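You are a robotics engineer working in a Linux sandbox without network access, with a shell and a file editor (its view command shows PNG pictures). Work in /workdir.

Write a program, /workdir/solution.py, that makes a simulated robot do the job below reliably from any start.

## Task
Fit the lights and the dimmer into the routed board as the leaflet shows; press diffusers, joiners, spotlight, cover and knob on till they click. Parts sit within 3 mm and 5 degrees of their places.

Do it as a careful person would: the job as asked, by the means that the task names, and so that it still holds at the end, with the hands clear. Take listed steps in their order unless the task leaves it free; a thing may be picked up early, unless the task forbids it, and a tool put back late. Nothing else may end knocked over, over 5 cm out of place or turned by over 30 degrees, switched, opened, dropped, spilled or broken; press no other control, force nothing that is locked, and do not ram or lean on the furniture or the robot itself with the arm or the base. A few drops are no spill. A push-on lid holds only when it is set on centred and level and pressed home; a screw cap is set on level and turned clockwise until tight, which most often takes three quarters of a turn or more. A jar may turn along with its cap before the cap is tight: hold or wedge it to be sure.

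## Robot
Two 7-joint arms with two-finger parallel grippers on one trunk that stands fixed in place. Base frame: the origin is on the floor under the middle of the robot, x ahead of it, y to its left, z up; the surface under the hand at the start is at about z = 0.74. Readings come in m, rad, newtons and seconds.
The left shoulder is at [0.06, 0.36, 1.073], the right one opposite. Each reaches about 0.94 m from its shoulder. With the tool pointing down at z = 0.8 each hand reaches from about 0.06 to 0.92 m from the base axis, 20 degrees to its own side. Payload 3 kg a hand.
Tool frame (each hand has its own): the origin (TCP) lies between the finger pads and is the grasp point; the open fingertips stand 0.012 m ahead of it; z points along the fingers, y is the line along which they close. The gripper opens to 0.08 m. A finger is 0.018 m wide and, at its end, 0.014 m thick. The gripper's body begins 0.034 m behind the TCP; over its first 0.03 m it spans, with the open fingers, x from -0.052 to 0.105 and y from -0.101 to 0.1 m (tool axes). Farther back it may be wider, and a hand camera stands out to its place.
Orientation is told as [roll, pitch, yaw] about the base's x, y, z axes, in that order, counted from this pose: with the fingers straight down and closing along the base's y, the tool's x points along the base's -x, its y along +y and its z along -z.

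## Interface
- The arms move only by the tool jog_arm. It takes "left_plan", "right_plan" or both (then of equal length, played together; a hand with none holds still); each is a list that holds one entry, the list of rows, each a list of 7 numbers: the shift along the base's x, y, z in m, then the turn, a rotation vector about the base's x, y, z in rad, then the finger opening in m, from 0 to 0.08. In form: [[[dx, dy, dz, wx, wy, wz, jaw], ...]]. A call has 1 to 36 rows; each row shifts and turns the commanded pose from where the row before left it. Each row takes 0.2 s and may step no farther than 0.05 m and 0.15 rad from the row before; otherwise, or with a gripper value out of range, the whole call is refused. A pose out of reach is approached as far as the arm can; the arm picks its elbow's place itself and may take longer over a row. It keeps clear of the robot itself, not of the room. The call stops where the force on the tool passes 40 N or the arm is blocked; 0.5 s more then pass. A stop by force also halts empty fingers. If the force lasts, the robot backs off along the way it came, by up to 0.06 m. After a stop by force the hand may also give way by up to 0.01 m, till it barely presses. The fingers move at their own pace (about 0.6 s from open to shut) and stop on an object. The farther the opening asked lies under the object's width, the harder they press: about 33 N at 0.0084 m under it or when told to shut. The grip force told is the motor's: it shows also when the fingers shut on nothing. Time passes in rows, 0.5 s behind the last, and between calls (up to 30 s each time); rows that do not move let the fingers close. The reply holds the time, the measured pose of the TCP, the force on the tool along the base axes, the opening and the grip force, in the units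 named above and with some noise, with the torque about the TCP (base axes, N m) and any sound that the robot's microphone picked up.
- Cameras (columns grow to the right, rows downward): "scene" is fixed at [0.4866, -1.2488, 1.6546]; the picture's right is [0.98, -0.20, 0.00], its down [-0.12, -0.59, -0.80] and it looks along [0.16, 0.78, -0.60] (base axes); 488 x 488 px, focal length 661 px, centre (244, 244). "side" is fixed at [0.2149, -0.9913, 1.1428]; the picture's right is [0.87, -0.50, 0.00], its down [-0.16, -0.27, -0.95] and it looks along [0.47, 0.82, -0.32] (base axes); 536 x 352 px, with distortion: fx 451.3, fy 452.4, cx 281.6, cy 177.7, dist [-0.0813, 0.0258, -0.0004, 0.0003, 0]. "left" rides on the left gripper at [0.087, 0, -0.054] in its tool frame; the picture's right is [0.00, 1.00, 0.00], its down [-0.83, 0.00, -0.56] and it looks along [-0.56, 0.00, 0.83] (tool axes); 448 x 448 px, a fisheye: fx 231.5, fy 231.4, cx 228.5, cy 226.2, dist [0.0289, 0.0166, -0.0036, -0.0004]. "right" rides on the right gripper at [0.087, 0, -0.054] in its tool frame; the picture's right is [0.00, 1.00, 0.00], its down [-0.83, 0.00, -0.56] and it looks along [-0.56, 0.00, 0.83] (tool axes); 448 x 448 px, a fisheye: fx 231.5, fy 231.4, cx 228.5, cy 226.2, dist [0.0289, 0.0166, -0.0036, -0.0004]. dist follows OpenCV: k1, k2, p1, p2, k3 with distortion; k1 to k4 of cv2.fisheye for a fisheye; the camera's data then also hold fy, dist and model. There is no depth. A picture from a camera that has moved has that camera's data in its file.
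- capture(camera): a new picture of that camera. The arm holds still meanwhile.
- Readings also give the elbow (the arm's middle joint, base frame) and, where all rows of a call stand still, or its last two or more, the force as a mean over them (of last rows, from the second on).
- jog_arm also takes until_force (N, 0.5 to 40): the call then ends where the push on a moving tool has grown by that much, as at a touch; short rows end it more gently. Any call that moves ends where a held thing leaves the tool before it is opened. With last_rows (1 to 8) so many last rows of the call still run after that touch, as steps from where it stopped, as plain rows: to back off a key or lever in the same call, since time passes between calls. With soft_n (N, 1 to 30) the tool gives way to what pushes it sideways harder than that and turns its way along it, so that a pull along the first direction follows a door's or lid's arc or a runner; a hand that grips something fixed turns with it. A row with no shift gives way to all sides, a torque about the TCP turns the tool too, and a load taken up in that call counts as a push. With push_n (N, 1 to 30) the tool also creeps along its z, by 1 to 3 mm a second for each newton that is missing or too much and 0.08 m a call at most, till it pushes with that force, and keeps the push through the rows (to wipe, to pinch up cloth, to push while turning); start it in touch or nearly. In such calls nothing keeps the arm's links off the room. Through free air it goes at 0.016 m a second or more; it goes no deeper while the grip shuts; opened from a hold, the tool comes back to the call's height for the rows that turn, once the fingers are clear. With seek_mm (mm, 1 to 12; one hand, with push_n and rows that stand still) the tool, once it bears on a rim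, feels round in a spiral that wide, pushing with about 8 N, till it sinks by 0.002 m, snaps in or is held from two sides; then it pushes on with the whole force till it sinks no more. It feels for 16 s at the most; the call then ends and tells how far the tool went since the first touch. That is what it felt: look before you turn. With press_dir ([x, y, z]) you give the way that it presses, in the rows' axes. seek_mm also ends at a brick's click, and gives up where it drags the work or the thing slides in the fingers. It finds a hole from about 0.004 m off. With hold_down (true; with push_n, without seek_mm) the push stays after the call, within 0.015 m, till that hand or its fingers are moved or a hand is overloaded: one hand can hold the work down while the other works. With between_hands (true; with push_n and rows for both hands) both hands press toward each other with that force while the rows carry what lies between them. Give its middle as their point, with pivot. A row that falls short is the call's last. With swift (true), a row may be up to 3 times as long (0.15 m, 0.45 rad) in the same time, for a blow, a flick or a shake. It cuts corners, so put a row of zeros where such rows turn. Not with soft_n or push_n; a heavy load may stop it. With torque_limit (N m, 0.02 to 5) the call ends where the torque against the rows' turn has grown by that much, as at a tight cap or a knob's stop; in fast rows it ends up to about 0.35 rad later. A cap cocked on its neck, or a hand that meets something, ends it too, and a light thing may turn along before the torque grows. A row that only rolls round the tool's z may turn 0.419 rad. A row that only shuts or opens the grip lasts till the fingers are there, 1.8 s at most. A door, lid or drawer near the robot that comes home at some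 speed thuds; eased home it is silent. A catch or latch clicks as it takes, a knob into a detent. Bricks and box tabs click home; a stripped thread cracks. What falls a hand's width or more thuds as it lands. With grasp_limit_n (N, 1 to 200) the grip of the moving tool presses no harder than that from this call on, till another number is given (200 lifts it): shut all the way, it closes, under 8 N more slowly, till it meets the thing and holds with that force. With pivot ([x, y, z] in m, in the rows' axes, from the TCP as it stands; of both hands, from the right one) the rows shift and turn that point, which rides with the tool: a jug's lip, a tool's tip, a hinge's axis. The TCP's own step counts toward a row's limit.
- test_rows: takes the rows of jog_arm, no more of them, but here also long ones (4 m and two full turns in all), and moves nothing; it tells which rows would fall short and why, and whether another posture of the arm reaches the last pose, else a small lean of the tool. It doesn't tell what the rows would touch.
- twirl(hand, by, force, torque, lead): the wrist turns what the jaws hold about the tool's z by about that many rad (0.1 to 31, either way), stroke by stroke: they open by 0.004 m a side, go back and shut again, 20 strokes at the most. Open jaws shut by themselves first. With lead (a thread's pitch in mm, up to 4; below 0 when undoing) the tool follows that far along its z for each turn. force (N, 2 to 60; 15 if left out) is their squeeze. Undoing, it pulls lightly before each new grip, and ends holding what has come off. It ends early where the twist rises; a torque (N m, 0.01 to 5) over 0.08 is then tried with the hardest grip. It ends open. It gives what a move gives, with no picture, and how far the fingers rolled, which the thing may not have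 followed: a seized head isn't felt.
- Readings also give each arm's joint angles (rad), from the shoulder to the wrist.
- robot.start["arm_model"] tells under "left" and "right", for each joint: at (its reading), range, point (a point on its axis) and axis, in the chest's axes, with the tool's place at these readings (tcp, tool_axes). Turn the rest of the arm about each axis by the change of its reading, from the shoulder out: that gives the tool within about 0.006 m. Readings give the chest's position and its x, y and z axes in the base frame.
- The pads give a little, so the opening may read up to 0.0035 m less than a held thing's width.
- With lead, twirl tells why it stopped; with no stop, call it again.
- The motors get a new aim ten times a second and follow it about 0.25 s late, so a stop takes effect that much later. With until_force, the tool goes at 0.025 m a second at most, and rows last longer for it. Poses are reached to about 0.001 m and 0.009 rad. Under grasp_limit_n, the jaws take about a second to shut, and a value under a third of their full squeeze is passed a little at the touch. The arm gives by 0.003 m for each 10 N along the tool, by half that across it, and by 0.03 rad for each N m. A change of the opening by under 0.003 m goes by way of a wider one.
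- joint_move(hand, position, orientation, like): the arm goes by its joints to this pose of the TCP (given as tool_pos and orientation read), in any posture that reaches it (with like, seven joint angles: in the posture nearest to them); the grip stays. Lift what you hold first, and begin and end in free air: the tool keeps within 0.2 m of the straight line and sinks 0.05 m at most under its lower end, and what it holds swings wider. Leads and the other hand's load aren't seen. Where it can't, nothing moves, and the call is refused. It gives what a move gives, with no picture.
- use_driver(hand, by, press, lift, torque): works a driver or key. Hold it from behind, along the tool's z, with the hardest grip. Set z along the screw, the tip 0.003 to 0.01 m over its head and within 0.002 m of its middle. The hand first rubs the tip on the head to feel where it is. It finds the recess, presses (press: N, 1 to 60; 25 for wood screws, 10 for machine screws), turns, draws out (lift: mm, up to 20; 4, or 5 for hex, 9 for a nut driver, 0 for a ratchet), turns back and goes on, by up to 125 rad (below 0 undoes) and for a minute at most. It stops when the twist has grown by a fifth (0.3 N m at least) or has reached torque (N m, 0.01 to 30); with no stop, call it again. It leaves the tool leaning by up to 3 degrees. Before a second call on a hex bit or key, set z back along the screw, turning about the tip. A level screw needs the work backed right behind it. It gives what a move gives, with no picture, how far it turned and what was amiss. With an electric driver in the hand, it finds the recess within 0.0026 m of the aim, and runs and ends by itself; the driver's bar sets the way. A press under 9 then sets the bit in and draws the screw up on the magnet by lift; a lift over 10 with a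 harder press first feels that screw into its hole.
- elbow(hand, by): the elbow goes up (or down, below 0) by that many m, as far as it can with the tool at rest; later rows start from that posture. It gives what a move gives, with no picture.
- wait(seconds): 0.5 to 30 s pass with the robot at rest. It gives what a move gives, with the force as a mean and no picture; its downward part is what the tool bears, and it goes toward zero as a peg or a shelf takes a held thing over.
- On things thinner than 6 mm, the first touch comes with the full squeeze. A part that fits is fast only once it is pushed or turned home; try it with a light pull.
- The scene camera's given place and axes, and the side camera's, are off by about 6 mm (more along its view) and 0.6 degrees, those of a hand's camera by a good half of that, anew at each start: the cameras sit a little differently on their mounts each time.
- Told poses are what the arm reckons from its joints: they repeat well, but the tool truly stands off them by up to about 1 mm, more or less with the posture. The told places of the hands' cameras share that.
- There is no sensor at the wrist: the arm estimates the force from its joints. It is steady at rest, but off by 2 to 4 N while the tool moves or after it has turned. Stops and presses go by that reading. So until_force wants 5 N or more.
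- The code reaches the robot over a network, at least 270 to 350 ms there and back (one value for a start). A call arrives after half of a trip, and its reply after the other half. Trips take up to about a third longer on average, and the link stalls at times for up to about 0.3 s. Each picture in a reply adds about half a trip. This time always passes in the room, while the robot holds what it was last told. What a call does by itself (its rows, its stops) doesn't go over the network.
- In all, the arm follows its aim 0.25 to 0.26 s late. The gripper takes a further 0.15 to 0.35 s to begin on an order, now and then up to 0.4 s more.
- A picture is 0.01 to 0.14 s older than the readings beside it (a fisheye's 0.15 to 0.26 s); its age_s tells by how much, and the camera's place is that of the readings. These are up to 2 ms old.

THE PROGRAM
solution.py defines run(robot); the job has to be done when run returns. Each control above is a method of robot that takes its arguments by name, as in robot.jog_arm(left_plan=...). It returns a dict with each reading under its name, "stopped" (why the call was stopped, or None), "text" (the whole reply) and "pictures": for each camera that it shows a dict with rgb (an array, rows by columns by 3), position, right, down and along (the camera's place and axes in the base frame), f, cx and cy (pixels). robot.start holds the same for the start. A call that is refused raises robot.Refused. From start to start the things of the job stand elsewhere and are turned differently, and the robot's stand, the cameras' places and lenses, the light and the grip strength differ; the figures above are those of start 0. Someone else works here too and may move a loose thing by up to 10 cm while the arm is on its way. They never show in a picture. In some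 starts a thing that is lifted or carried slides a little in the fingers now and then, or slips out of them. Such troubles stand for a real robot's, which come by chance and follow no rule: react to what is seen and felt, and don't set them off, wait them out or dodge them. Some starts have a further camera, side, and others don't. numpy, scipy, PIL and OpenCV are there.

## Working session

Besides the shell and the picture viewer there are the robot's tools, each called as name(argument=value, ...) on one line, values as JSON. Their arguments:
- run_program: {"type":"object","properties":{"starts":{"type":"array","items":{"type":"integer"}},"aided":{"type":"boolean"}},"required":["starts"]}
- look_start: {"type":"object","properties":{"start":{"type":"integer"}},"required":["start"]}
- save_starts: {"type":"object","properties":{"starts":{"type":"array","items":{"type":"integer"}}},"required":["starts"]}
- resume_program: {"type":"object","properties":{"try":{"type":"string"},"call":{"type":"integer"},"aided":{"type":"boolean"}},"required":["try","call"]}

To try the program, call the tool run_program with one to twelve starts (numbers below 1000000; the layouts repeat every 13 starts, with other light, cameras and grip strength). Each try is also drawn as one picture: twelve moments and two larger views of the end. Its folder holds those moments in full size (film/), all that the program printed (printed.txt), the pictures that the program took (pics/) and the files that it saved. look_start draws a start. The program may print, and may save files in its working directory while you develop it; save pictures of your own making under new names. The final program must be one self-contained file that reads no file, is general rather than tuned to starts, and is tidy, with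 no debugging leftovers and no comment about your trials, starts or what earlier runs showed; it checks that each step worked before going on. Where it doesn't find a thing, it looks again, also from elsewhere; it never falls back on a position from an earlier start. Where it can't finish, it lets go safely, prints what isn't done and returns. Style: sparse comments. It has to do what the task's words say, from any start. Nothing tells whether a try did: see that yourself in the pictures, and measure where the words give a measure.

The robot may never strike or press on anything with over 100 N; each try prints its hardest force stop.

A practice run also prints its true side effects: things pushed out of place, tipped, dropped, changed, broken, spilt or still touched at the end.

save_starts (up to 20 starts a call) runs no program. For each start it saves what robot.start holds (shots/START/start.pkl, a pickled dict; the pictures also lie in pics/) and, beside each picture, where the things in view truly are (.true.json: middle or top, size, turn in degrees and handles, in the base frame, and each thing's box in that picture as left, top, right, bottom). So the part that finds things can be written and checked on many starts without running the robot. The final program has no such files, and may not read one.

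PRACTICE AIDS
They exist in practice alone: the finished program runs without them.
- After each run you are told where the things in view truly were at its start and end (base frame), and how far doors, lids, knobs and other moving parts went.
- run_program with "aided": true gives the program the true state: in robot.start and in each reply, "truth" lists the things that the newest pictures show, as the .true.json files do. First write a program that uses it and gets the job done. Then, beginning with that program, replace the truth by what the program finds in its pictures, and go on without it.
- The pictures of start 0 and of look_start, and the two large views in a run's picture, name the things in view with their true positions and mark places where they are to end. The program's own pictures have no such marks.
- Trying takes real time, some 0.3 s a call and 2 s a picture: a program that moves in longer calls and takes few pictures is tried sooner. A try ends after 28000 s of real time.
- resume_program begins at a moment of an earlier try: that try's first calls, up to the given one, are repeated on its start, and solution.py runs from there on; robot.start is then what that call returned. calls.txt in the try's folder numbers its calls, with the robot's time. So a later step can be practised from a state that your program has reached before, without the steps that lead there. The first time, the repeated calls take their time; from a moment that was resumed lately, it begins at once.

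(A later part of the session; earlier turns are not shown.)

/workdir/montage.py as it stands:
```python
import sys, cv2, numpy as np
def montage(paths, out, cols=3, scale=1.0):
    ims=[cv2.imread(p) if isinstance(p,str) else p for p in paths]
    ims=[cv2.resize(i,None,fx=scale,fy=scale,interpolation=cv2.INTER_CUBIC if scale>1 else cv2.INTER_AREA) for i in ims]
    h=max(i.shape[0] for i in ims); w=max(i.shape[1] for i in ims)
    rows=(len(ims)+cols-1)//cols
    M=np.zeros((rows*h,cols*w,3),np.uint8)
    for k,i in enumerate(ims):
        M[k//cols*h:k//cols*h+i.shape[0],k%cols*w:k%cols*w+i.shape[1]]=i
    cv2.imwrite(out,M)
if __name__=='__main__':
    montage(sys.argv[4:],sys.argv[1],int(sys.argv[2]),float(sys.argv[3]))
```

run_program(starts=[0], aided=true)

```text
start 0: the program ran to its end; ended at 46 s after 37 calls; force stops 2, the hardest at 41 N; side effects: none; picture: runs/002_start0/film.png
truly, at the start (base frame, m): routed board middle [0.783, -0.09, 0.752], turned 85.0 degrees; long light bar middle [0.759, 0.118, 0.748], turned -1.0 degrees; medium light bar middle [0.736, 0.27, 0.748], turned 32.0 degrees; short light bar middle [0.615, 0.293, 0.748], turned 25.0 degrees; dimmer module middle [0.636, -0.409, 0.759], turned 39.0 degrees; long diffuser middle [0.72, 0.189, 0.748], turned -8.0 degrees; medium diffuser middle [0.904, 0.3, 0.748], turned 32.0 degrees; short diffuser middle [0.606, 0.046, 0.748], turned -173.0 degrees; round joiner middle [0.693, -0.521, 0.751], turned -66.0 degrees; round joiner middle [0.867, -0.308, 0.751], turned -28.0 degrees; round joiner middle [0.815, -0.413, 0.751], turned 2.0 degrees; round spotlight middle [0.726, -0.35, 0.751], turned 83.0 degrees; dimmer cover middle [0.853, -0.484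, 0.747], turned -50.0 degrees; dimmer knob middle [0.723, -0.608, 0.749], turned -108.0 degrees
truly, at the end (base frame, m): routed board middle [0.783, -0.09, 0.752], turned 85.0 degrees; long light bar middle [0.759, 0.118, 0.748], turned -1.0 degrees; medium light bar middle [0.736, 0.27, 0.748], turned 32.0 degrees; short light bar middle [0.615, 0.293, 0.748], turned 25.0 degrees; dimmer module middle [0.656, -0.326, 0.759], turned 38.0 degrees; long diffuser middle [0.72, 0.189, 0.748], turned -8.0 degrees; medium diffuser middle [0.904, 0.3, 0.748], turned 32.0 degrees; short diffuser middle [0.606, 0.046, 0.748], turned -173.0 degrees; round joiner middle [0.693, -0.521, 0.751], turned -66.0 degrees; round joiner middle [0.867, -0.308, 0.751], turned -28.0 degrees; round joiner middle [0.815, -0.413, 0.751], turned 2.0 degrees; round spotlight middle [0.726, -0.35, 0.751], turned 83.0 degrees; dimmer cover middle [0.853, -0.484, 0.747], turned -50.0 degrees; dimmer knob middle [0.723, -0.608, 0.749], turned -108.0 degrees; red plug middle [0.75, -0.675, 0.747], turned 90.0 degrees; yellow plug middle [0.704, -0.705, 0.747], turned 90.0 degrees
finger_gap: 0.08
left_gripper_force: 0.1
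left_joint angles: [0.079, -0.147, -0.059, 2.295, -0.007, 0.993, 0.023]
left_elbow: [0.095, 0.362, 1.3982]
right_tool_pos: [0.5915, -0.2659, 1.0185]
right_orientation: [0.0, 0.0, -0.002]
right_ft_force: [0.0, -1.4, -0.6]
right_torque: [0.16, -0.01, -0.01]
right_finger_gap: 0.08
right_gripper_force: 0.1
right_joint angles: [0.094, 0.033, 0.082, 2.169, -0.003, 0.939, 0.18]
right_elbow: [0.152, -0.345, 1.3859]
left joints allow a turn about the tool's z of: [3.665, -2.094]
chest position: [0.0001, -0.0002, 1.0729]
chest axes: [[1.0, 0.0001, -0.0001], [-0.0001, 1.0, 0.0002], [0.0001, -0.0002, 1.0]]
dict_keys(['stopped', 'text', 'time', 'left_tool_pos', 'left_orientation', 'left_ft_force', 'left_torque', 'left_finger_gap', 'left_gripper_force', 'left_joint angles', 'left_elbow', 'right_tool_pos', 'right_orientation', 'right_ft_force', 'right_torque', 'right_finger_gap', 'right_gripper_force', 'right_joint angles', 'right_elbow', "left joints allow a turn about the tool's z of", 'chest position', 'chest axes', 'truth', 'pictures']) dict_keys([])
None [0.7801, -0.0897, 1.0305] [-0.003, -0.345, 0.002] 3.8 []
None [0.8794, -0.1994, 1.0006] [0.0, -0.347, 0.004] 6.0 []
None [0.8795, -0.0892, 0.9999] [-0.002, -0.349, 0.004] 8.3 []
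None [0.8785, -0.086, 1.0004] [-0.002, -0.351, 0.002] 9.9 []
None [0.8483, -0.305, 0.9] [0.0, -0.351, 0.004] 12.8 []
None [0.8491, -0.1967, 0.8997] [-0.005, -0.349, 0.0] 14.8 []
None [0.8484, -0.0865, 0.8998] [-0.005, -0.349, 0.002] 16.8 []
taken
None [0.7491, -0.1951, 0.9492] [0.0, -0.005, 0.005] 19.1 []
None [0.749, -0.3056, 0.8299] [0.0, -0.004, 0.004] 21.5 []
None [0.7485, -0.1064, 0.8289] [-0.007, -0.002, 0.002] 23.9 []
None [0.6587, -0.5159, 0.8197] [0.0, -0.002, 0.005] 27.5 []
None [0.7281, -0.4559, 0.7991] [-0.004, 0.002, 0.002] 29.4 []
stopped in row 4 (right hand): the force on the tool passed its limit at 41 N (the readings are from after the stop); the commanded pose is now the measured one [0.8336, -0.5369, 0.8054] [-0.017, -0.003, -0.012] 32.3 []
stopped in row 3 (right hand): the force on the tool passed its limit at 40 N (the readings are from after the stop); the commanded pose is now the measured one [0.8183, -0.5384, 0.8099] [0.003, -0.016, 0.033] 34.1 []
None [0.75, 0.1499, 0.8508] [0.002, 0.004, 0.0] 37.3 []
None [0.6197, 0.2896, 0.7908] [-0.002, -0.004, -0.002] 39.9 []
None [0.7396, 0.2696, 0.7899] [0.0, 0.003, 0.0] 42.1 []
None [0.6063, 0.0461, 0.8] [0.002, -0.002, 0.0] 45.0 []
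```

```bash
cd /workdir; ls runs/002_start0 runs/002_start0/pics; cat runs/002_start0/calls.txt | cut -c1-250; head -c 3000 runs/002_start0/printed.txt
```

```text
runs/002_start0:
calls.txt
film
film.png
pics
printed.txt
solution.py

runs/002_start0/pics:
000_left.json
000_left.png
000_right.json
000_right.png
000_scene.json
000_scene.png
000_side.json
000_side.png
003_right.json
003_right.png
006_right.json
006_right.png
008_right.json
008_right.png
010_right.json
010_right.png
013_right.json
013_right.png
015_right.json
015_right.png
017_right.json
017_right.png
020_right.json
020_right.png
022_right.json
022_right.png
024_right.json
024_right.png
027_right.json
027_right.png
030_right.json
030_right.png
032_right.json
032_right.png
034_right.json
034_right.png
037_left.json
037_left.png
040_left.json
040_left.png
042_left.json
042_left.png
045_left.json
045_left.png
1 1.5 s jog_arm
2 3.8 s jog_arm
3 4.1 s capture
4 6.0 s jog_arm
5 6.3 s capture
6 8.3 s jog_arm
7 8.7 s capture
8 9.9 s jog_arm
9 10.2 s capture
10 12.8 s jog_arm
11 13.2 s capture
12 14.8 s jog_arm
13 15.2 s capture
14 16.8 s jog_arm
15 17.2 s capture
16 19.1 s jog_arm
17 19.4 s capture
18 21.5 s jog_arm
19 21.8 s capture
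20 23.9 s jog_arm
21 24.2 s capture
22 27.5 s jog_arm
23 27.8 s capture
24 29.4 s jog_arm
25 29.8 s capture
26 32.3 s jog_arm
27 32.6 s capture
28 34.1 s jog_arm
29 34.5 s capture
30 37.3 s jog_arm
31 37.7 s capture
32 39.9 s jog_arm
33 40.3 s capture
34 42.1 s jog_arm
35 42.5 s capture
36 45.0 s jog_arm
37 45.3 s capture
['Refused', 'start']
[{'name': 'routed board', 'centre': [0.783, -0.09, 0.752], 'size': [0.34, 0.22, 0.024], 'yaw': 85.0, 'tilt': 0, 'foot_top_z': [0.74, 0.764]}, {'name': 'long light bar', 'centre': [0.759, 0.118, 0.748], 'size': [0.21, 0.018, 0.016], 'yaw': -1.0, 'tilt': 0, 'foot_top_z': [0.74, 0.756]}, {'name': 'medium light bar', 'centre': [0.736, 0.27, 0.748], 'size': [0.102, 0.018, 0.016], 'yaw': 32.0, 'tilt': 0, 'foot_top_z': [0.74, 0.756]}, {'name': 'short light bar', 'centre': [0.615, 0.293, 0.748], 'size': [0.066, 0.018, 0.016], 'yaw': 25.0, 'tilt': 0, 'foot_top_z': [0.74, 0.756]}, {'name': 'dimmer module', 'centre': [0.636, -0.409, 0.759], 'size': [0.044, 0.044, 0.038], 'yaw': 39.0, 'tilt': 0, 'foot_top_z': [0.74, 0.778]}, {'name': 'long diffuser', 'centre': [0.72, 0.189, 0.748], 'size': [0.21, 0.018, 0.016], 'yaw': -8.0, 'tilt': 0, 'foot_top_z': [0.74, 0.756]}, {'name': 'medium diffuser', 'centre': [0.904, 0.3, 0.748], 'size': [0.102, 0.018, 0.016], 'yaw': 32.0, 'tilt': 0, 'foot_top_z': [0.74, 0.756]}, {'name': 'short diffuser', 'centre': [0.606, 0.046, 0.748], 'size': [0.066, 0.018, 0.016], 'yaw': -173.0, 'tilt': 0, 'foot_top_z': [0.74, 0.756]}, {'name': 'round joiner', 'centre': [0.693, -0.521, 0.751], 'size': [0.03, 0.03, 0.022], 'yaw': -66.0, 'tilt': 0, 'foot_top_z': [0.74, 0.762]}, {'name': 'round joiner', 'centre': [0.867, -0.308, 0.751], 'size': [0.03, 0.03, 0.022], 'yaw': -28.0, 'tilt': 0, 'foot_top_z': [0.74, 0.762]}, {'name': 'round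 joiner', 'centre': [0.815, -0.413, 0.751], 'size': [0.03, 0.03, 0.022], 'yaw': 2.0, 'tilt': 0, 'foot_top_z': [0.74, 0.762]}, {'name': 'round spotlight', 'centre': [0.726, -0.35, 0.751], 'size': [0.054, 0.054, 0.022], 'yaw': 83.0, 'tilt': 0, 'foot_top_z': [0.74, 0.762]}, {'name': 'dimmer cover', 'centre': [0.853, -0.484, 0.747], 'size': [0.053, 0.053, 0.015], 'yaw': -50.0, 'tilt': 0, 'foot_top_z': [0.74, 0.755]}, {'name': 'dimmer knob', 'centre': [0.723, -0.608, 0.749], 'size': [0.028, 0.028, 0.018], 'yaw': -108.0, 'tilt': 0, 'foot_top_z': [0.74, 0.758]}]
time: 1.5
left_tool_pos: [0.5501, 0.3504, 1.0502]
left_orientation: [-0.004, 0.0, -0.002]
left_ft_force: [1.0, -1.2, 0.3]
left_torque: [0.19, -0.05, 0.05]
left_finger_gap: 0.08
left_gripper_force: 0.1
left_joint angles: [0.079, -0.147, -0.059, 2.295, -0.007, 0.993, 0.023]
left_elbow: [0.095, 0.362, 1.3982]
right_tool_pos: [0.5915, -0.2659, 1.0185]
right_orientation: [0.0, 0.0, -0.002]
right_ft_force: [0.0, -1.4, -0.6]
right_torque: [0.16, -0.01, -0.01]
right_finger_gap: 0.08
right_gripper_force: 0.1
right_joint angles: [0.094, 0.033, 0.082, 2.169, -0.003, 0.939, 0.18]
right_elbow: [0.152, -0.345, 1.3859]
left joints allow a turn about the tool's z of: [3.665, -2.094]
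chest position: [0.0001, -0.0002, 1.0729]
chest axes: [[1.0, 0.0001, -0.0001], [-0.0001, 1.0, 0.0002], [0.0001, -0.0002, 1.0]]
dict_keys(['stopped', 'text', 'time', 'left_tool_pos', 'left_orientation', 'left_ft_force', 'left_torque', 'left_finger_gap', 'left_gripper_force', 'left_joi
```

View /workdir/runs/002_start0/film.png

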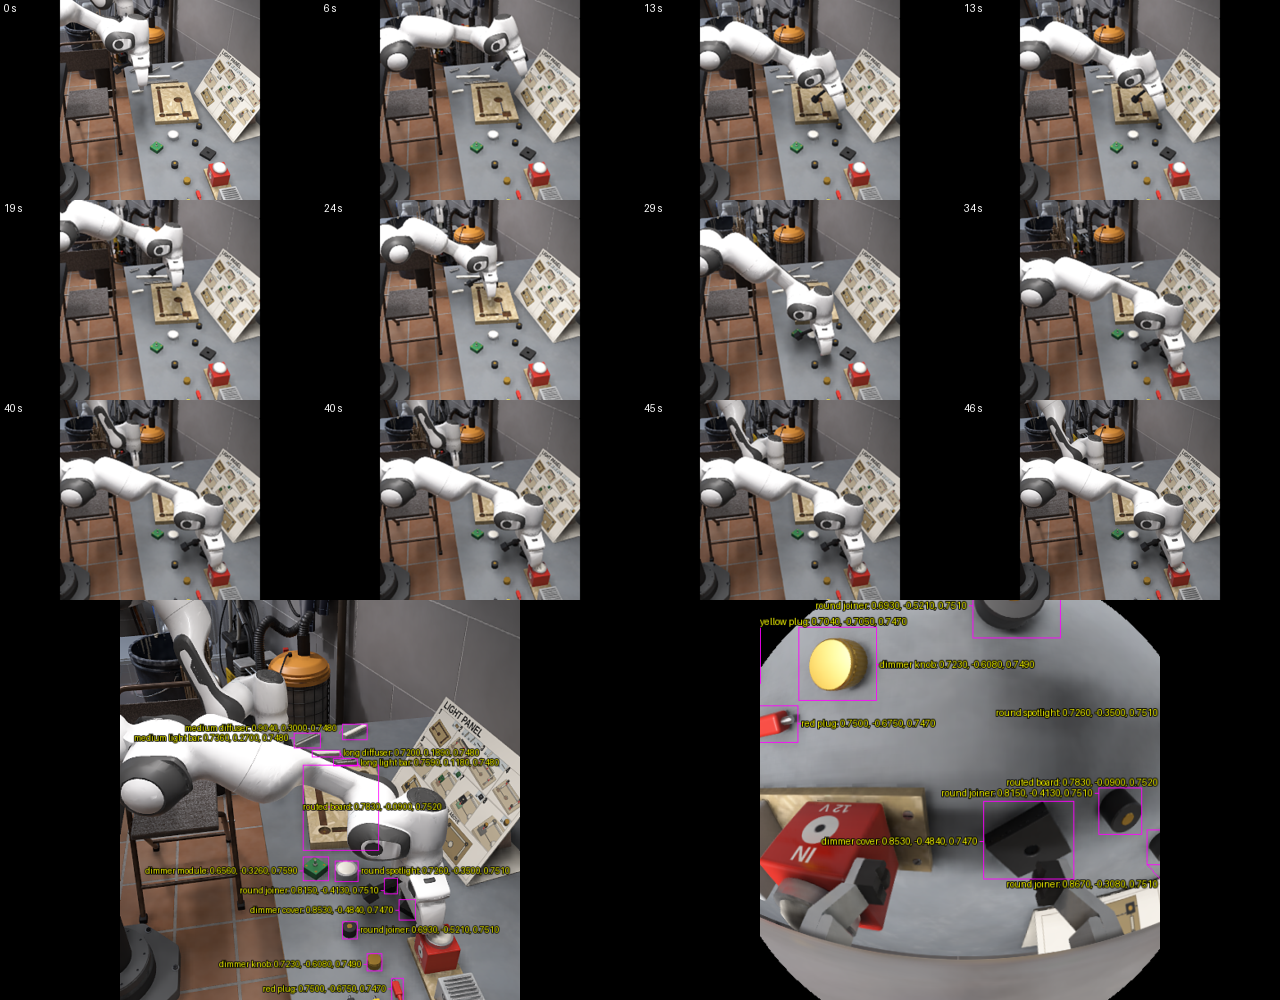

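```bash
cd /workdir; python3 -c "
import cv2
from montage import montage
P='runs/002_start0/pics/'
ims=[cv2.rotate(cv2.imread(P+f+'_right.png'),cv2.ROTATE_180) for f in ['003','006','008','013','015','017']]
montage(ims,'v/a.png',3,1.4)
"
```

```text
(no output)
```

View /workdir/v/a.png

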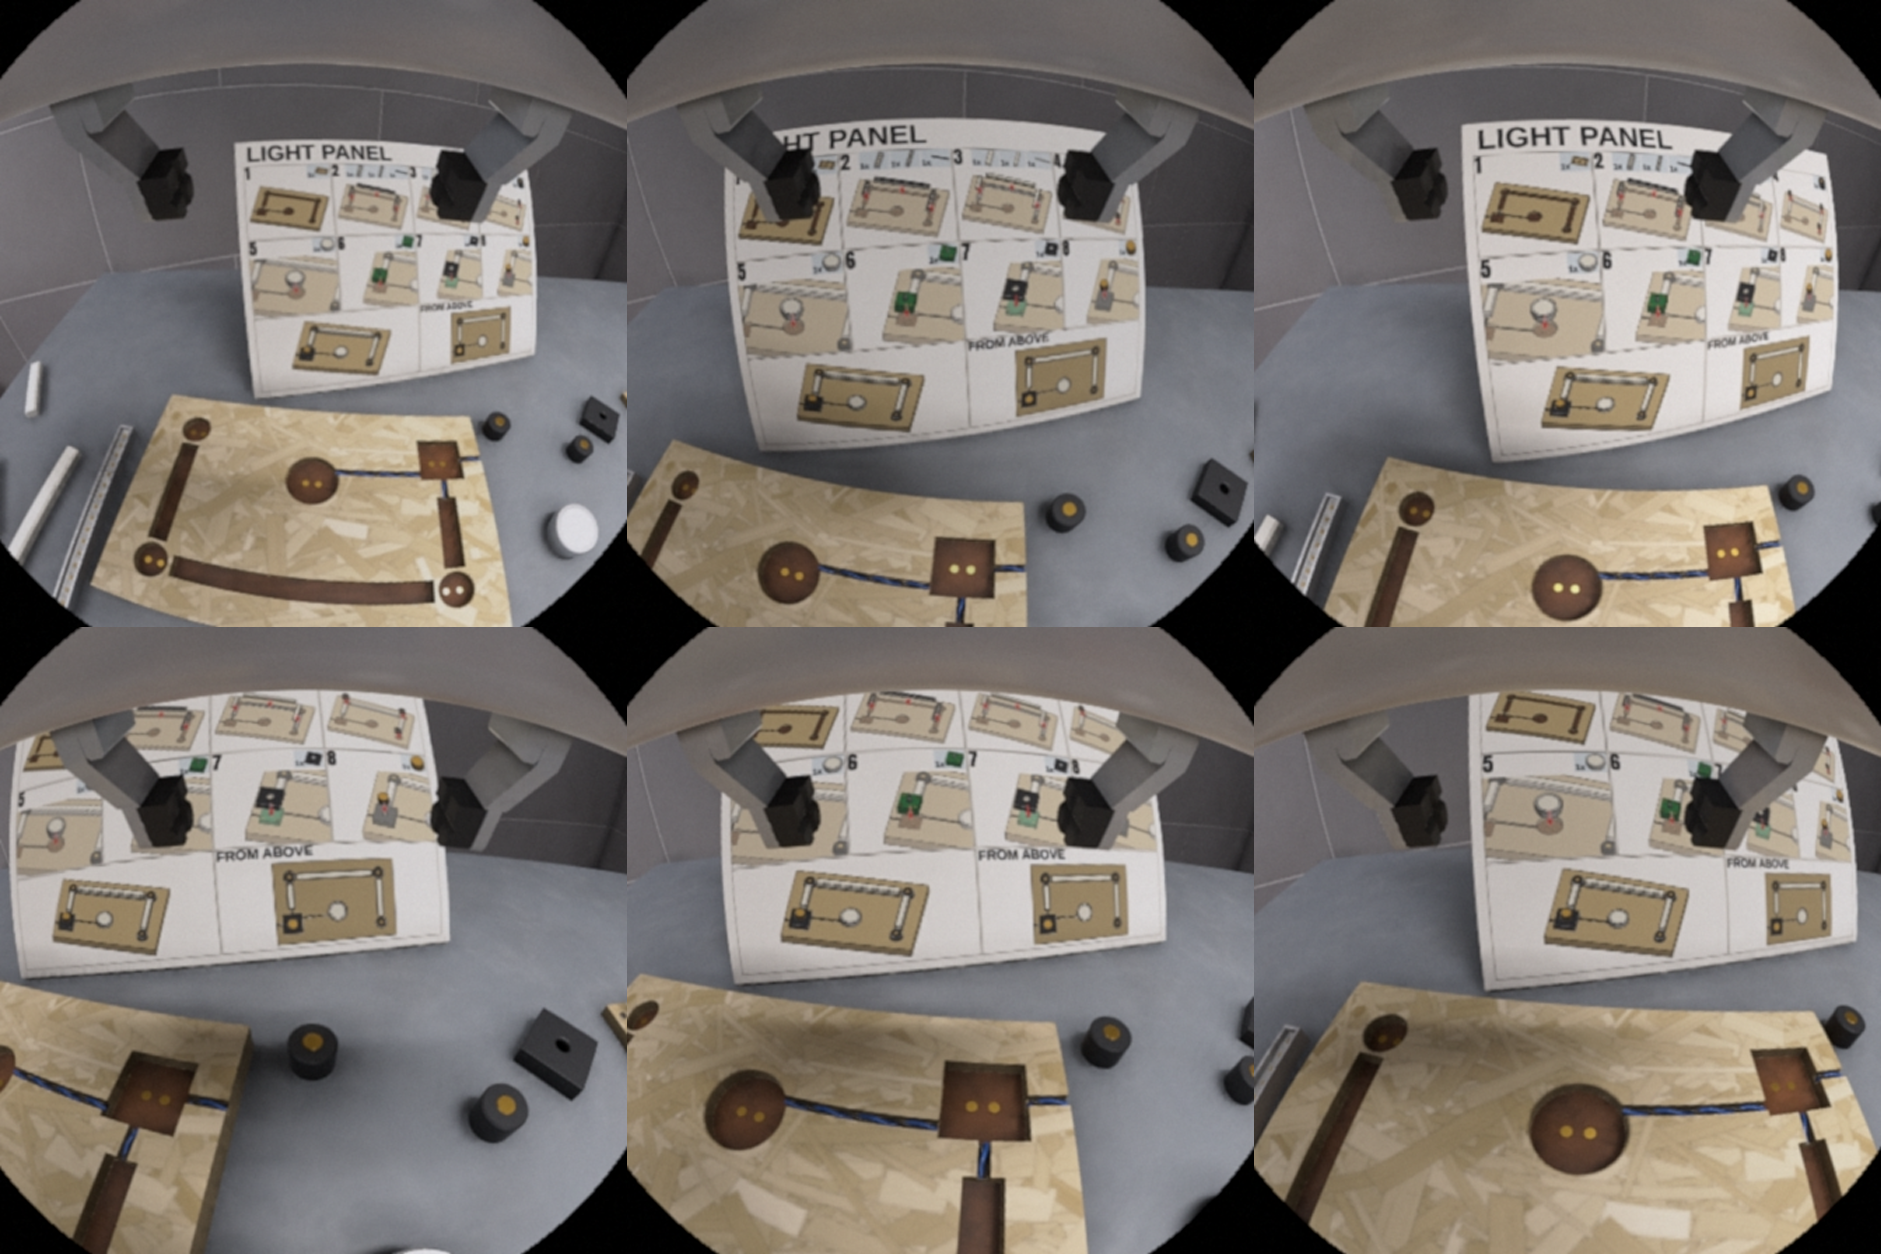

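```bash
cd /workdir; python3 -c "
import cv2
from montage import montage
P='runs/002_start0/pics/'
ims=[cv2.rotate(cv2.imread(P+f+'.png'),cv2.ROTATE_180) for f in ['020_right','022_right','024_right','027_right','030_right','032_right']]
montage(ims,'v/a.png',3,1.4)
ims=[cv2.rotate(cv2.imread(P+f+'.png'),cv2.ROTATE_180) for f in ['037_left','040_left','042_left','045_left']]
montage(ims,'v/b.png',2,1.8)
"
```

```text
(no output)
```

View /workdir/v/a.png

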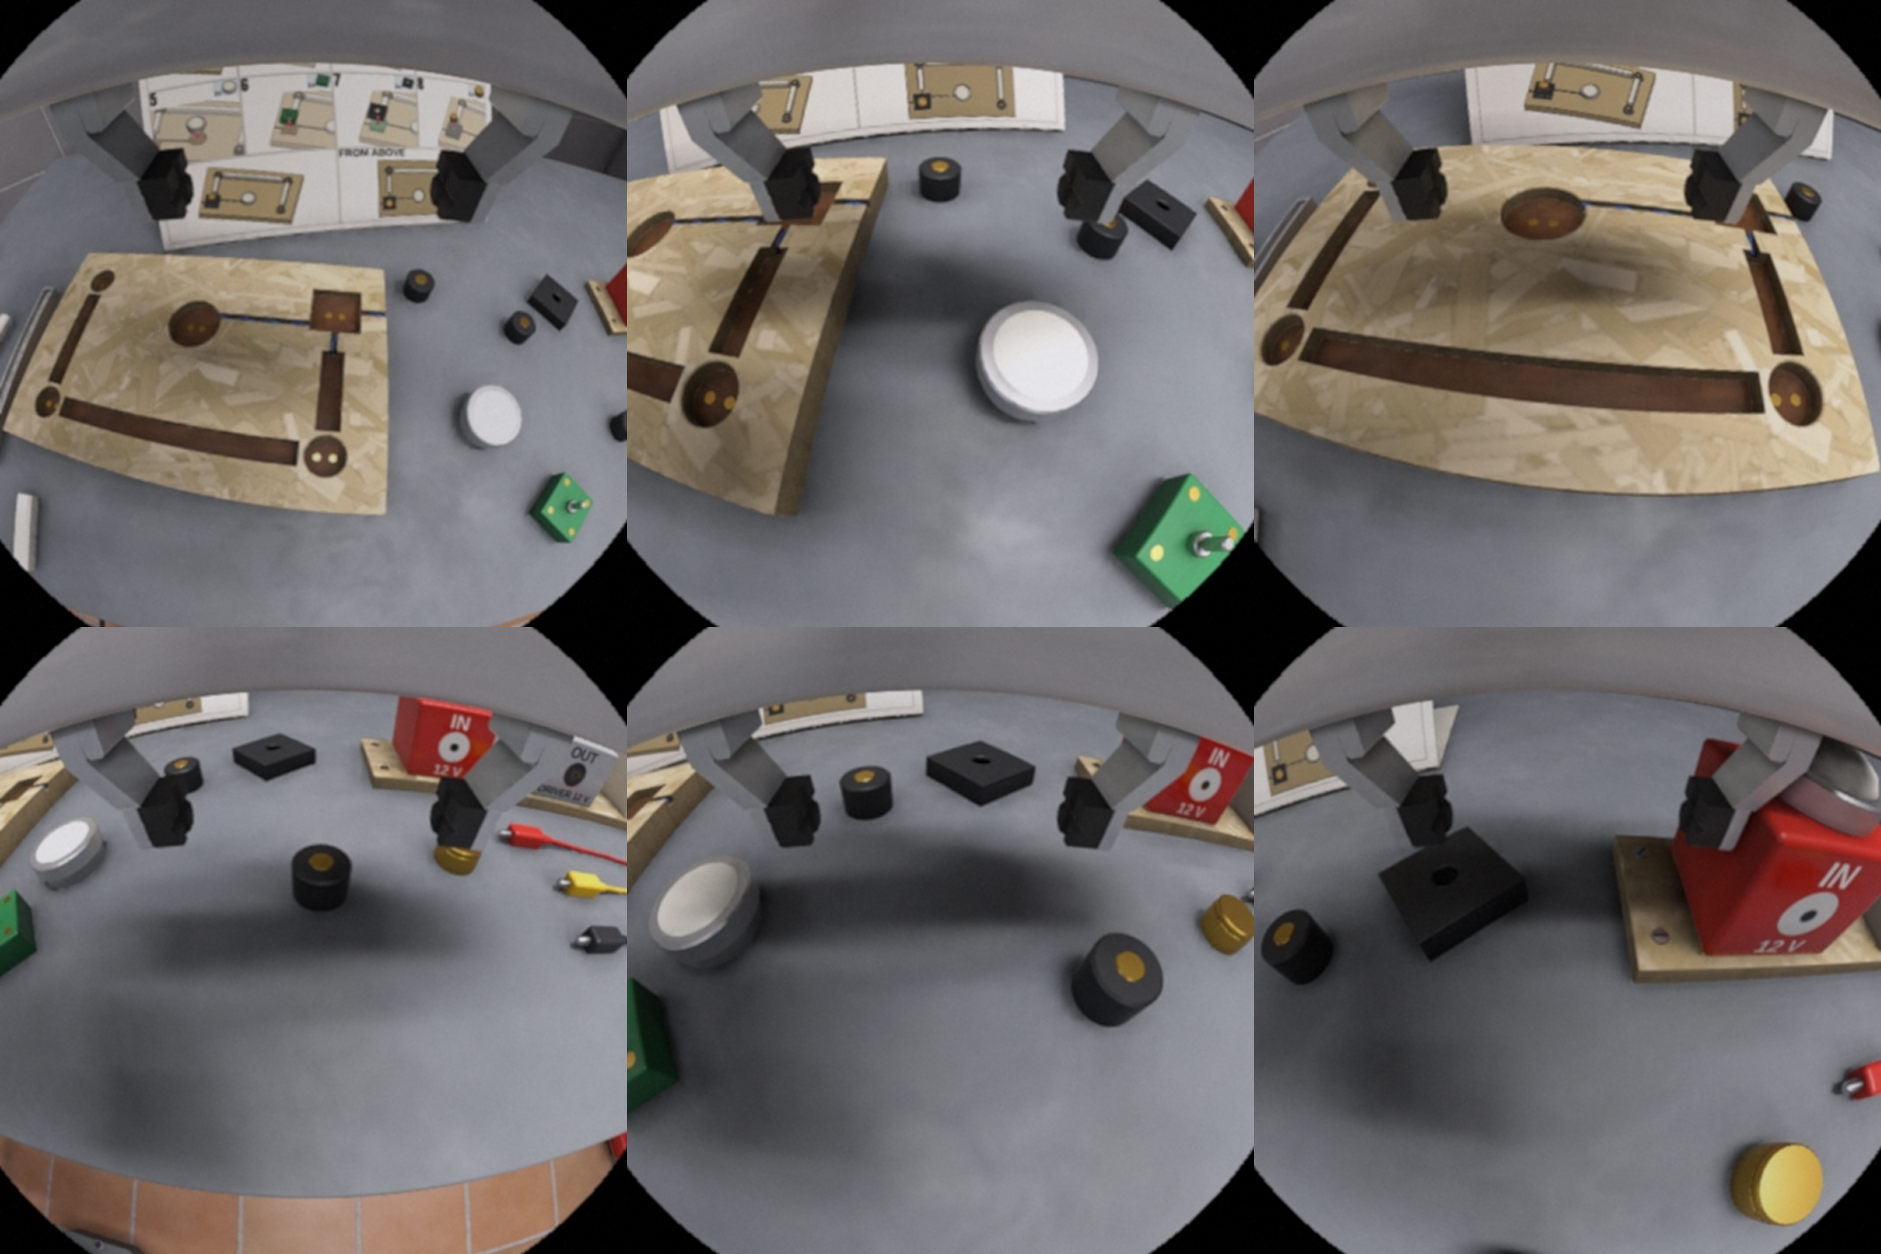

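View /workdir/v/b.png

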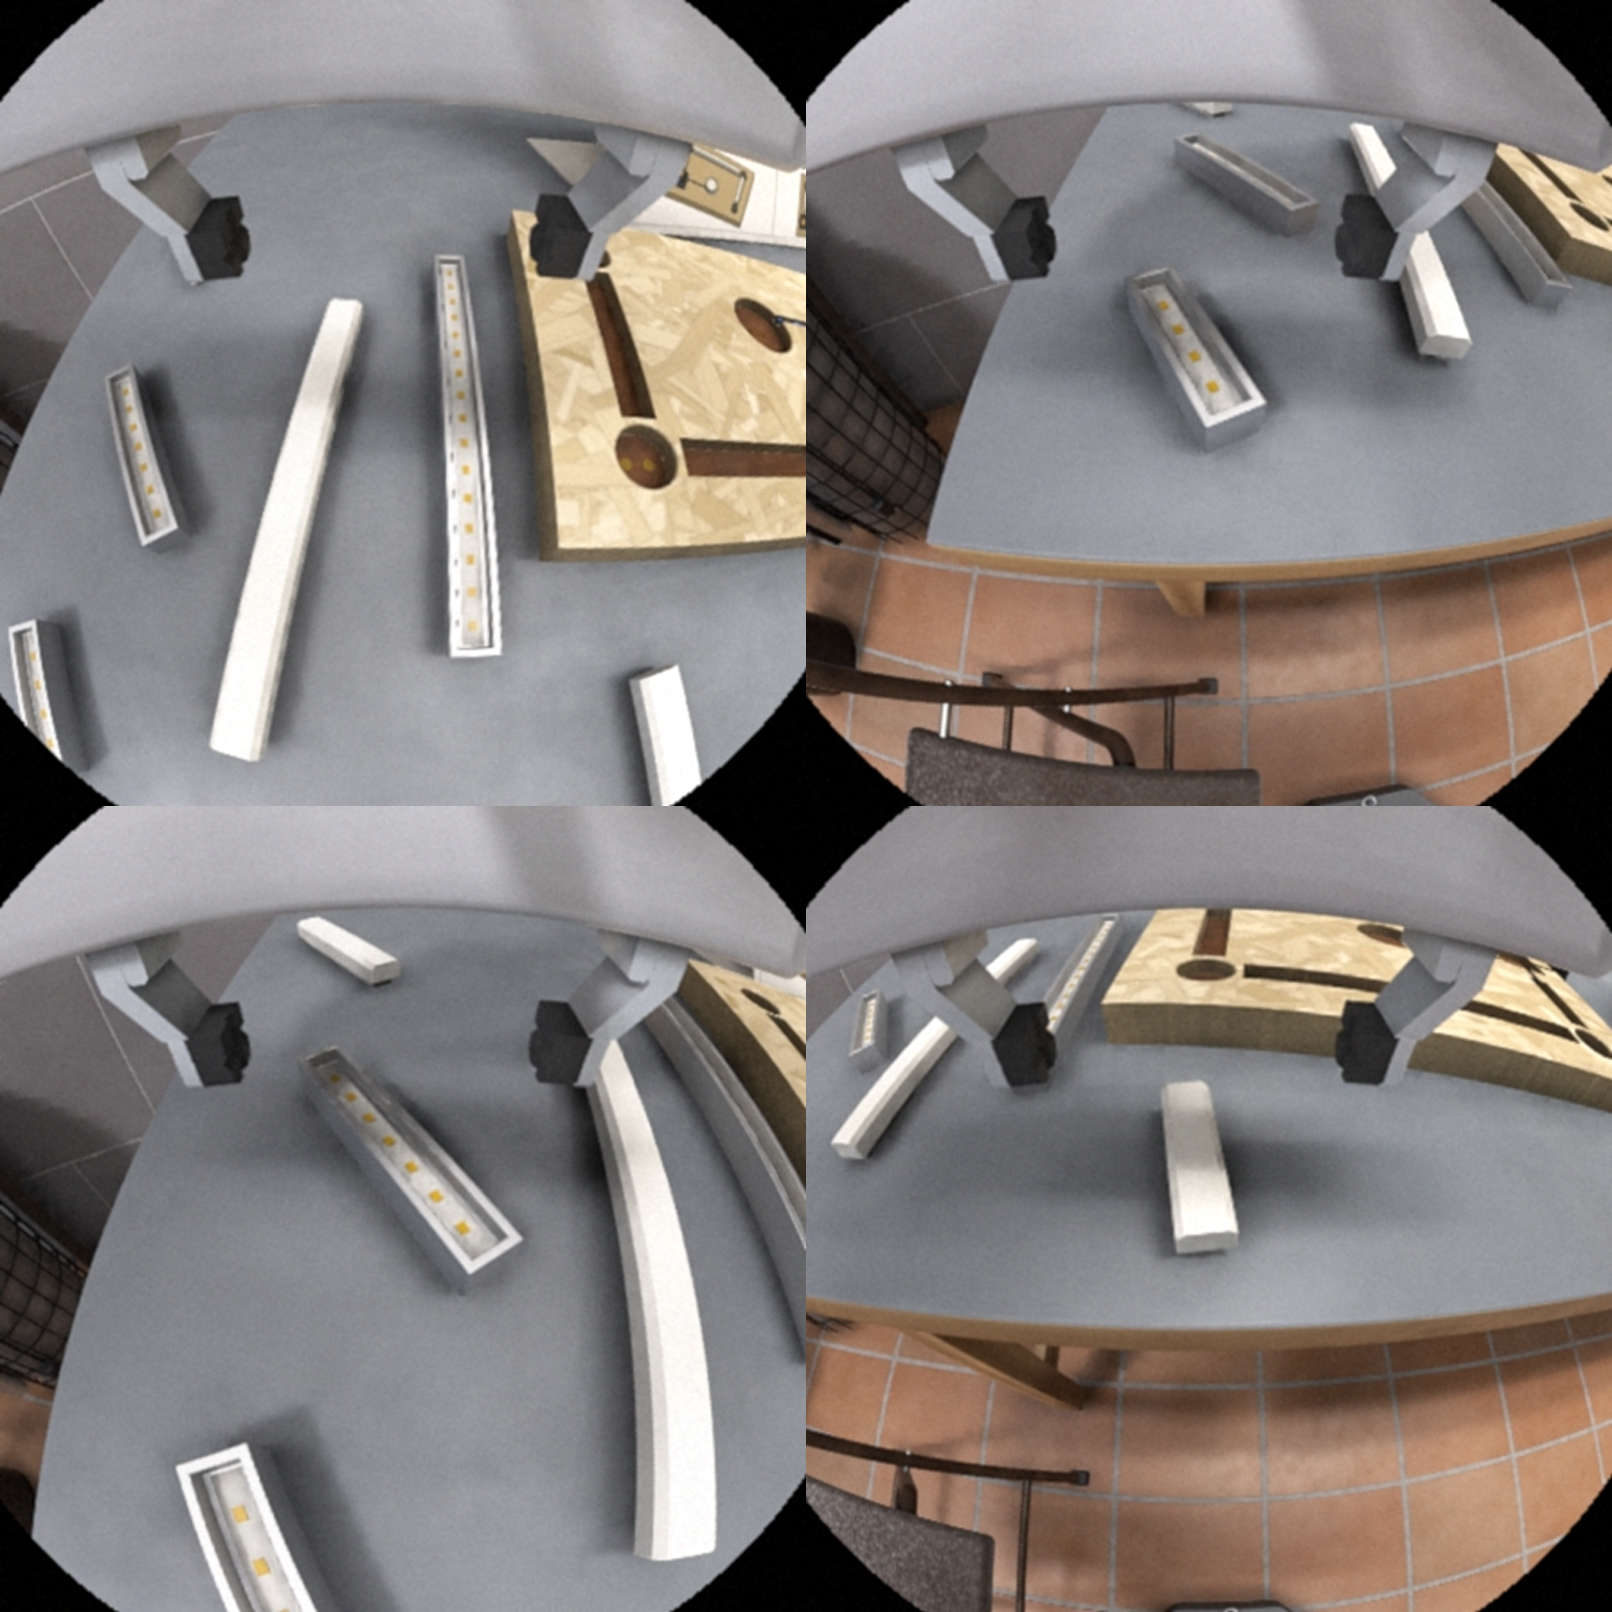

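```bash
cd /workdir; cat > dev.py <<'E'
import json, cv2, numpy as np, pickle, glob, os
from montage import montage
def load(path):
    path=path.replace('.png','')
    d=json.load(open(path+'.json'))
    for k in ('position','right','down','along','dist'):
        if k in d: d[k]=np.array(d[k],float)
    d['rgb']=cv2.imread(path+'.png')[:,:,::-1].copy()
    return d
def proj(c,P):
    R=np.array([c['right'],c['down'],c['along']])
    q=(np.asarray(P)-c['position'])@R.T
    if c.get('model')=='fisheye':
        r=np.hypot(q[...,0],q[...,1])+1e-12; th=np.arctan2(r,q[...,2]); k=c['dist']; t2=th*th
        s=th*(1+t2*(k[0]+t2*(k[1]+t2*(k[2]+t2*k[3]))))/r
        x,y=q[...,0]*s,q[...,1]*s
    else:
        x,y=q[...,0]/q[...,2],q[...,1]/q[...,2]
        if 'dist' in c:
            k=c['dist']; r2=x*x+y*y; s=1+r2*(k[0]+r2*(k[1]+r2*k[4])); x,y=x*s,y*s
    return np.stack([c['f']*x+c['cx']-.5,c.get('fy',c['f'])*y+c['cy']-.5],-1)
def ortho(c,centre,yaw,w,h,z,res):
    u,v=np.meshgrid(np.arange(-w/2,w/2,res),np.arange(h/2,-h/2,-res))
    co,si=np.cos(yaw),np.sin(yaw)
    P=np.stack([centre[0]+co*u-si*v,centre[1]+si*u+co*v,np.full_like(u,z)],-1)
    p=proj(c,P).astype(np.float32)
    return cv2.remap(c['rgb'],p[...,0],p[...,1],cv2.INTER_CUBIC)
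E
python3 -c "
from dev import *
ims=[]
for f in ['003','020']:
    c=load(f'runs/002_start0/pics/{f}_right')
    im=ortho(c,(0.783,-0.09),np.radians(85),0.38,0.26,0.764,0.00025)[:,:,::-1].copy()
    for k in range(0,1520,40): cv2.line(im,(k,0),(k,10 if (k-760)%200 else 30),(0,0,255),1)
    for k in range(0,1040,40): cv2.line(im,(0,k),(10 if (k-520)%200 else 30,k),(0,0,255),1)
    ims.append(im)
cv2.imwrite('v/a.png',ims[1])
"
python3 -c "
import pickle,numpy as np
for s in range(13):
    d=pickle.load(open(f'shots/{s}/start.pkl','rb'))
    print(s,d['left_tool_pos'],d['left_orientation'],d['right_tool_pos'],d['right_orientation'],d['chest position'],list(d['pictures']))
    for n in ('left','right','scene'):
        c=d['pictures'][n]; print('    ',n,c['rgb'].shape,c['f'],c['cx'],c['cy'],c.get('dist'),c.get('model'),np.round(c['position']-(d[n+'_tool_pos'] if n!='scene' else 0),4),c['along'])
"
```

```text
0 [0.5776, 0.1938, 1.0497] [0.0, 0.0, 0.0] [0.5914, -0.2657, 1.0186] [0.0, 0.0, -0.002] [0.0, 0.0, 1.0729] ['scene', 'right', 'left', 'side']
     left (448, 448, 3) 231.5 228.5 226.2 [ 0.0289  0.0166 -0.0036 -0.0004] fisheye [-0.0871 -0.0006  0.0557] [ 0.5626  0.0013 -0.8267]
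     right (448, 448, 3) 231.5 228.5 226.2 [ 0.0289  0.0166 -0.0036 -0.0004] fisheye [-0.0869 -0.0005  0.0535] [ 5.627e-01  7.000e-04 -8.266e-01]
     scene (488, 488, 3) 660.8 244.0 244.0 None None [ 0.4866 -1.2488  1.6546] [ 0.1558  0.7818 -0.6038]
1 [0.591, 0.2479, 1.0858] [0.0, 0.0, 0.0] [0.5202, -0.1895, 0.9874] [-0.002, 0.002, 0.0] [0.0001, 0.0, 1.073] ['scene', 'right', 'left', 'side']
     left (448, 448, 3) 231.5 228.5 226.2 [ 0.0289  0.0166 -0.0036 -0.0004] fisheye [-0.0871  0.0001  0.0552] [ 5.628e-01  2.000e-04 -8.266e-01]
     right (448, 448, 3) 231.5 228.5 226.2 [ 0.0289  0.0166 -0.0036 -0.0004] fisheye [-0.087   0.0001  0.0535] [ 0.5613 -0.0012 -0.8276]
     scene (488, 488, 3) 486.0 244.0 244.0 None None [ 0.2166 -0.8062  1.4034] [ 0.403   0.6826 -0.6096]
2 [0.5412, 0.1826, 1.0201] [0.0, 0.0, 0.0] [0.5276, -0.2861, 1.0125] [0.0, 0.0, 0.0] [0.0002, -0.0003, 1.0731] ['scene', 'right', 'left', 'side']
     left (448, 448, 3) 231.5 228.5 226.2 [ 0.0289  0.0166 -0.0036 -0.0004] fisheye [-0.0867 -0.0007  0.0553] [ 5.627e-01 -5.000e-04 -8.267e-01]
     right (448, 448, 3) 231.5 228.5 226.2 [ 0.0289  0.0166 -0.0036 -0.0004] fisheye [-0.0865 -0.0003  0.0536] [ 5.626e-01 -6.000e-04 -8.268e-01]
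     scene (488, 488, 3) 557.5 244.0 244.0 None None [0.5153 0.6098 1.5163] [ 0.1837 -0.6355 -0.7499]
3 [0.6228, 0.2512, 1.0174] [0.0, 0.0, 0.0] [0.4872, -0.1624, 1.0361] [0.0, 0.0, 0.0] [0.0001, 0.0, 1.073] ['scene', 'right', 'left', 'side']
     left (448, 448, 3) 231.5 228.5 226.2 [ 0.0289  0.0166 -0.0036 -0.0004] fisheye [-0.0873 -0.0004  0.0554] [ 5.621e-01  1.000e-04 -8.270e-01]
     right (448, 448, 3) 231.5 228.5 226.2 [ 0.0289  0.0166 -0.0036 -0.0004] fisheye [-0.0869 -0.0008  0.0531] [ 5.623e-01 -2.000e-04 -8.269e-01]
     scene (488, 488, 3) 525.8 244.0 244.0 None None [ 0.4785 -0.767   1.4578] [ 0.25    0.7269 -0.6396]
4 [0.5927, 0.1539, 1.0165] [0.0, 0.0, 0.0] [0.4888, -0.1976, 1.0834] [0.0, 0.0, -0.002] [-0.0, -0.0001, 1.0729] ['scene', 'right', 'left', 'side']
     left (448, 448, 3) 231.5 228.5 226.2 [ 0.0289  0.0166 -0.0036 -0.0004] fisheye [-0.0871  0.0006  0.0557] [ 5.624e-01  1.000e-04 -8.269e-01]
     right (448, 448, 3) 231.5 228.5 226.2 [ 0.0289  0.0166 -0.0036 -0.0004] fisheye [-0.0871  0.0004  0.0536] [ 5.622e-01  1.000e-04 -8.270e-01]
     scene (488, 488, 3) 456.1 244.0 244.0 None None [ 0.4682 -0.5743  1.6681] [ 0.2044  0.512  -0.8343]
5 [0.5444, 0.2462, 1.03] [0.0, 0.0, 0.0] [0.5517, -0.255, 1.0457] [0.0, 0.002, 0.002] [0.0001, -0.0001, 1.073] ['scene', 'right', 'left', 'side']
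     left (448, 448, 3) 231.5 228.5 226.2 [ 0.0289  0.0166 -0.0036 -0.0004] fisheye [-0.0861  0.0004  0.0551] [ 0.5625 -0.0009 -0.8268]
     right (448, 448, 3) 231.5 228.5 226.2 [ 0.0289  0.0166 -0.0036 -0.0004] fisheye [-0.0863  0.0004  0.0536] [ 5.609e-01  1.000e-04 -8.278e-01]
     scene (488, 488, 3) 443.6 244.0 244.0 None None [ 0.9286 -0.754   1.5005] [-0.1939  0.6762 -0.7107]
6 [0.4915, 0.1476, 1.0084] [0.0, 0.0, 0.0] [0.5856, -0.2464, 1.0424] [0.0, -0.002, 0.0] [0.0001, -0.0001, 1.0731] ['scene', 'right', 'left', 'side']
     left (448, 448, 3) 231.5 228.5 226.2 [ 0.0289  0.0166 -0.0036 -0.0004] fisheye [-0.0863  0.0005  0.0549] [ 5.616e-01  4.000e-04 -8.274e-01]
     right (448, 448, 3) 231.5 228.5 226.2 [ 0.0289  0.0166 -0.0036 -0.0004] fisheye [-0.0865  0.0002  0.0532] [ 5.628e-01  1.000e-04 -8.266e-01]
     scene (488, 488, 3) 477.6 244.0 244.0 None None [0.4532 0.6248 1.5135] [ 0.3643 -0.6125 -0.7015]
7 [0.5074, 0.1606, 1.0175] [0.0, 0.0, 0.0] [0.492, -0.255, 0.9941] [0.0, -0.002, 0.0] [0.0, -0.0001, 1.073] ['scene', 'right', 'left', 'side']
     left (448, 448, 3) 231.5 228.5 226.2 [ 0.0289  0.0166 -0.0036 -0.0004] fisheye [-0.0871 -0.0002  0.0554] [ 0.5641  0.     -0.8257]
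     right (448, 448, 3) 231.5 228.5 226.2 [ 0.0289  0.0166 -0.0036 -0.0004] fisheye [-0.087  -0.0005  0.0532] [ 0.5653  0.0011 -0.8249]
     scene (488, 488, 3) 514.5 244.0 244.0 None None [ 0.495  -0.7835  1.4488] [ 0.2877  0.6962 -0.6576]
8 [0.4984, 0.1974, 1.0913] [0.0, -0.002, 0.0] [0.5131, -0.2306, 1.0366] [0.0, 0.0, 0.0] [0.0001, -0.0, 1.073] ['scene', 'right', 'left', 'side']
     left (448, 448, 3) 231.5 228.5 226.2 [ 0.0289  0.0166 -0.0036 -0.0004] fisheye [-0.0863  0.0001  0.0553] [ 0.562   0.     -0.8272]
     right (448, 448, 3) 231.5 228.5 226.2 [ 0.0289  0.0166 -0.0036 -0.0004] fisheye [-0.0864  0.0007  0.0534] [ 0.5607 -0.0009 -0.828 ]
     scene (488, 488, 3) 414.8 244.0 244.0 None None [ 0.504  -0.5596  1.701 ] [ 0.2378  0.4728 -0.8485]
9 [0.5368, 0.2226, 1.0904] [0.0, 0.0, 0.0] [0.5886, -0.3007, 1.0508] [0.0, 0.0, 0.0] [0.0001, 0.0001, 1.073] ['scene', 'right', 'left', 'side']
     left (448, 448, 3) 231.5 228.5 226.2 [ 0.0289  0.0166 -0.0036 -0.0004] fisheye [-0.0863 -0.0002  0.0554] [ 5.620e-01 -6.000e-04 -8.271e-01]
     right (448, 448, 3) 231.5 228.5 226.2 [ 0.0289  0.0166 -0.0036 -0.0004] fisheye [-0.0863  0.0004  0.0534] [ 5.620e-01 -7.000e-04 -8.271e-01]
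     scene (488, 488, 3) 482.1 244.0 244.0 None None [0.1995 0.7    1.3934] [ 0.5497 -0.5788 -0.6024]
10 [0.4862, 0.2596, 1.0768] [0.0, -0.002, 0.0] [0.6283, -0.1242, 1.0758] [0.0, 0.002, -0.002] [-0.0001, 0.0001, 1.073] ['scene', 'right', 'left', 'side']
     left (448, 448, 3) 231.5 228.5 226.2 [ 0.0289  0.0166 -0.0036 -0.0004] fisheye [-0.0865  0.0005  0.0549] [ 5.639e-01 -6.000e-04 -8.259e-01]
     right (448, 448, 3) 231.5 228.5 226.2 [ 0.0289  0.0166 -0.0036 -0.0004] fisheye [-0.0866  0.0005  0.0536] [ 0.5616 -0.0009 -0.8274]
     scene (488, 488, 3) 538.4 244.0 244.0 None None [0.5084 0.6508 1.6438] [ 0.1894 -0.4819 -0.8555]
11 [0.5145, 0.2128, 0.9835] [0.0, 0.0, 0.0] [0.6064, -0.253, 1.0548] [0.0, 0.0, 0.0] [0.0, -0.0001, 1.0731] ['scene', 'right', 'left', 'side']
     left (448, 448, 3) 231.5 228.5 226.2 [ 0.0289  0.0166 -0.0036 -0.0004] fisheye [-0.0859  0.0004  0.0553] [ 5.617e-01  7.000e-04 -8.273e-01]
     right (448, 448, 3) 231.5 228.5 226.2 [ 0.0289  0.0166 -0.0036 -0.0004] fisheye [-0.0862  0.0005  0.0535] [ 5.610e-01 -5.000e-04 -8.278e-01]
     scene (488, 488, 3) 470.2 244.0 244.0 None None [ 0.4922 -0.7669  1.5164] [ 0.1692  0.7048 -0.6889]
12 [0.5549, 0.3156, 0.9838] [0.0, 0.0, 0.0] [0.5645, -0.1415, 1.021] [0.0, 0.0, 0.0] [0.0001, 0.0003, 1.073] ['scene', 'right', 'left', 'side']
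     left (448, 448, 3) 231.5 228.5 226.2 [ 0.0289  0.0166 -0.0036 -0.0004] fisheye [-0.0866  0.0006  0.0554] [ 5.617e-01 -6.000e-04 -8.274e-01]
     right (448, 448, 3) 231.5 228.5 226.2 [ 0.0289  0.0166 -0.0036 -0.0004] fisheye [-0.0867  0.0005  0.0535] [ 0.562  -0.0013 -0.8272]
     scene (488, 488, 3) 433.1 244.0 244.0 None None [ 0.5918 -0.6275  1.7285] [ 0.0883  0.5363 -0.8394]
```

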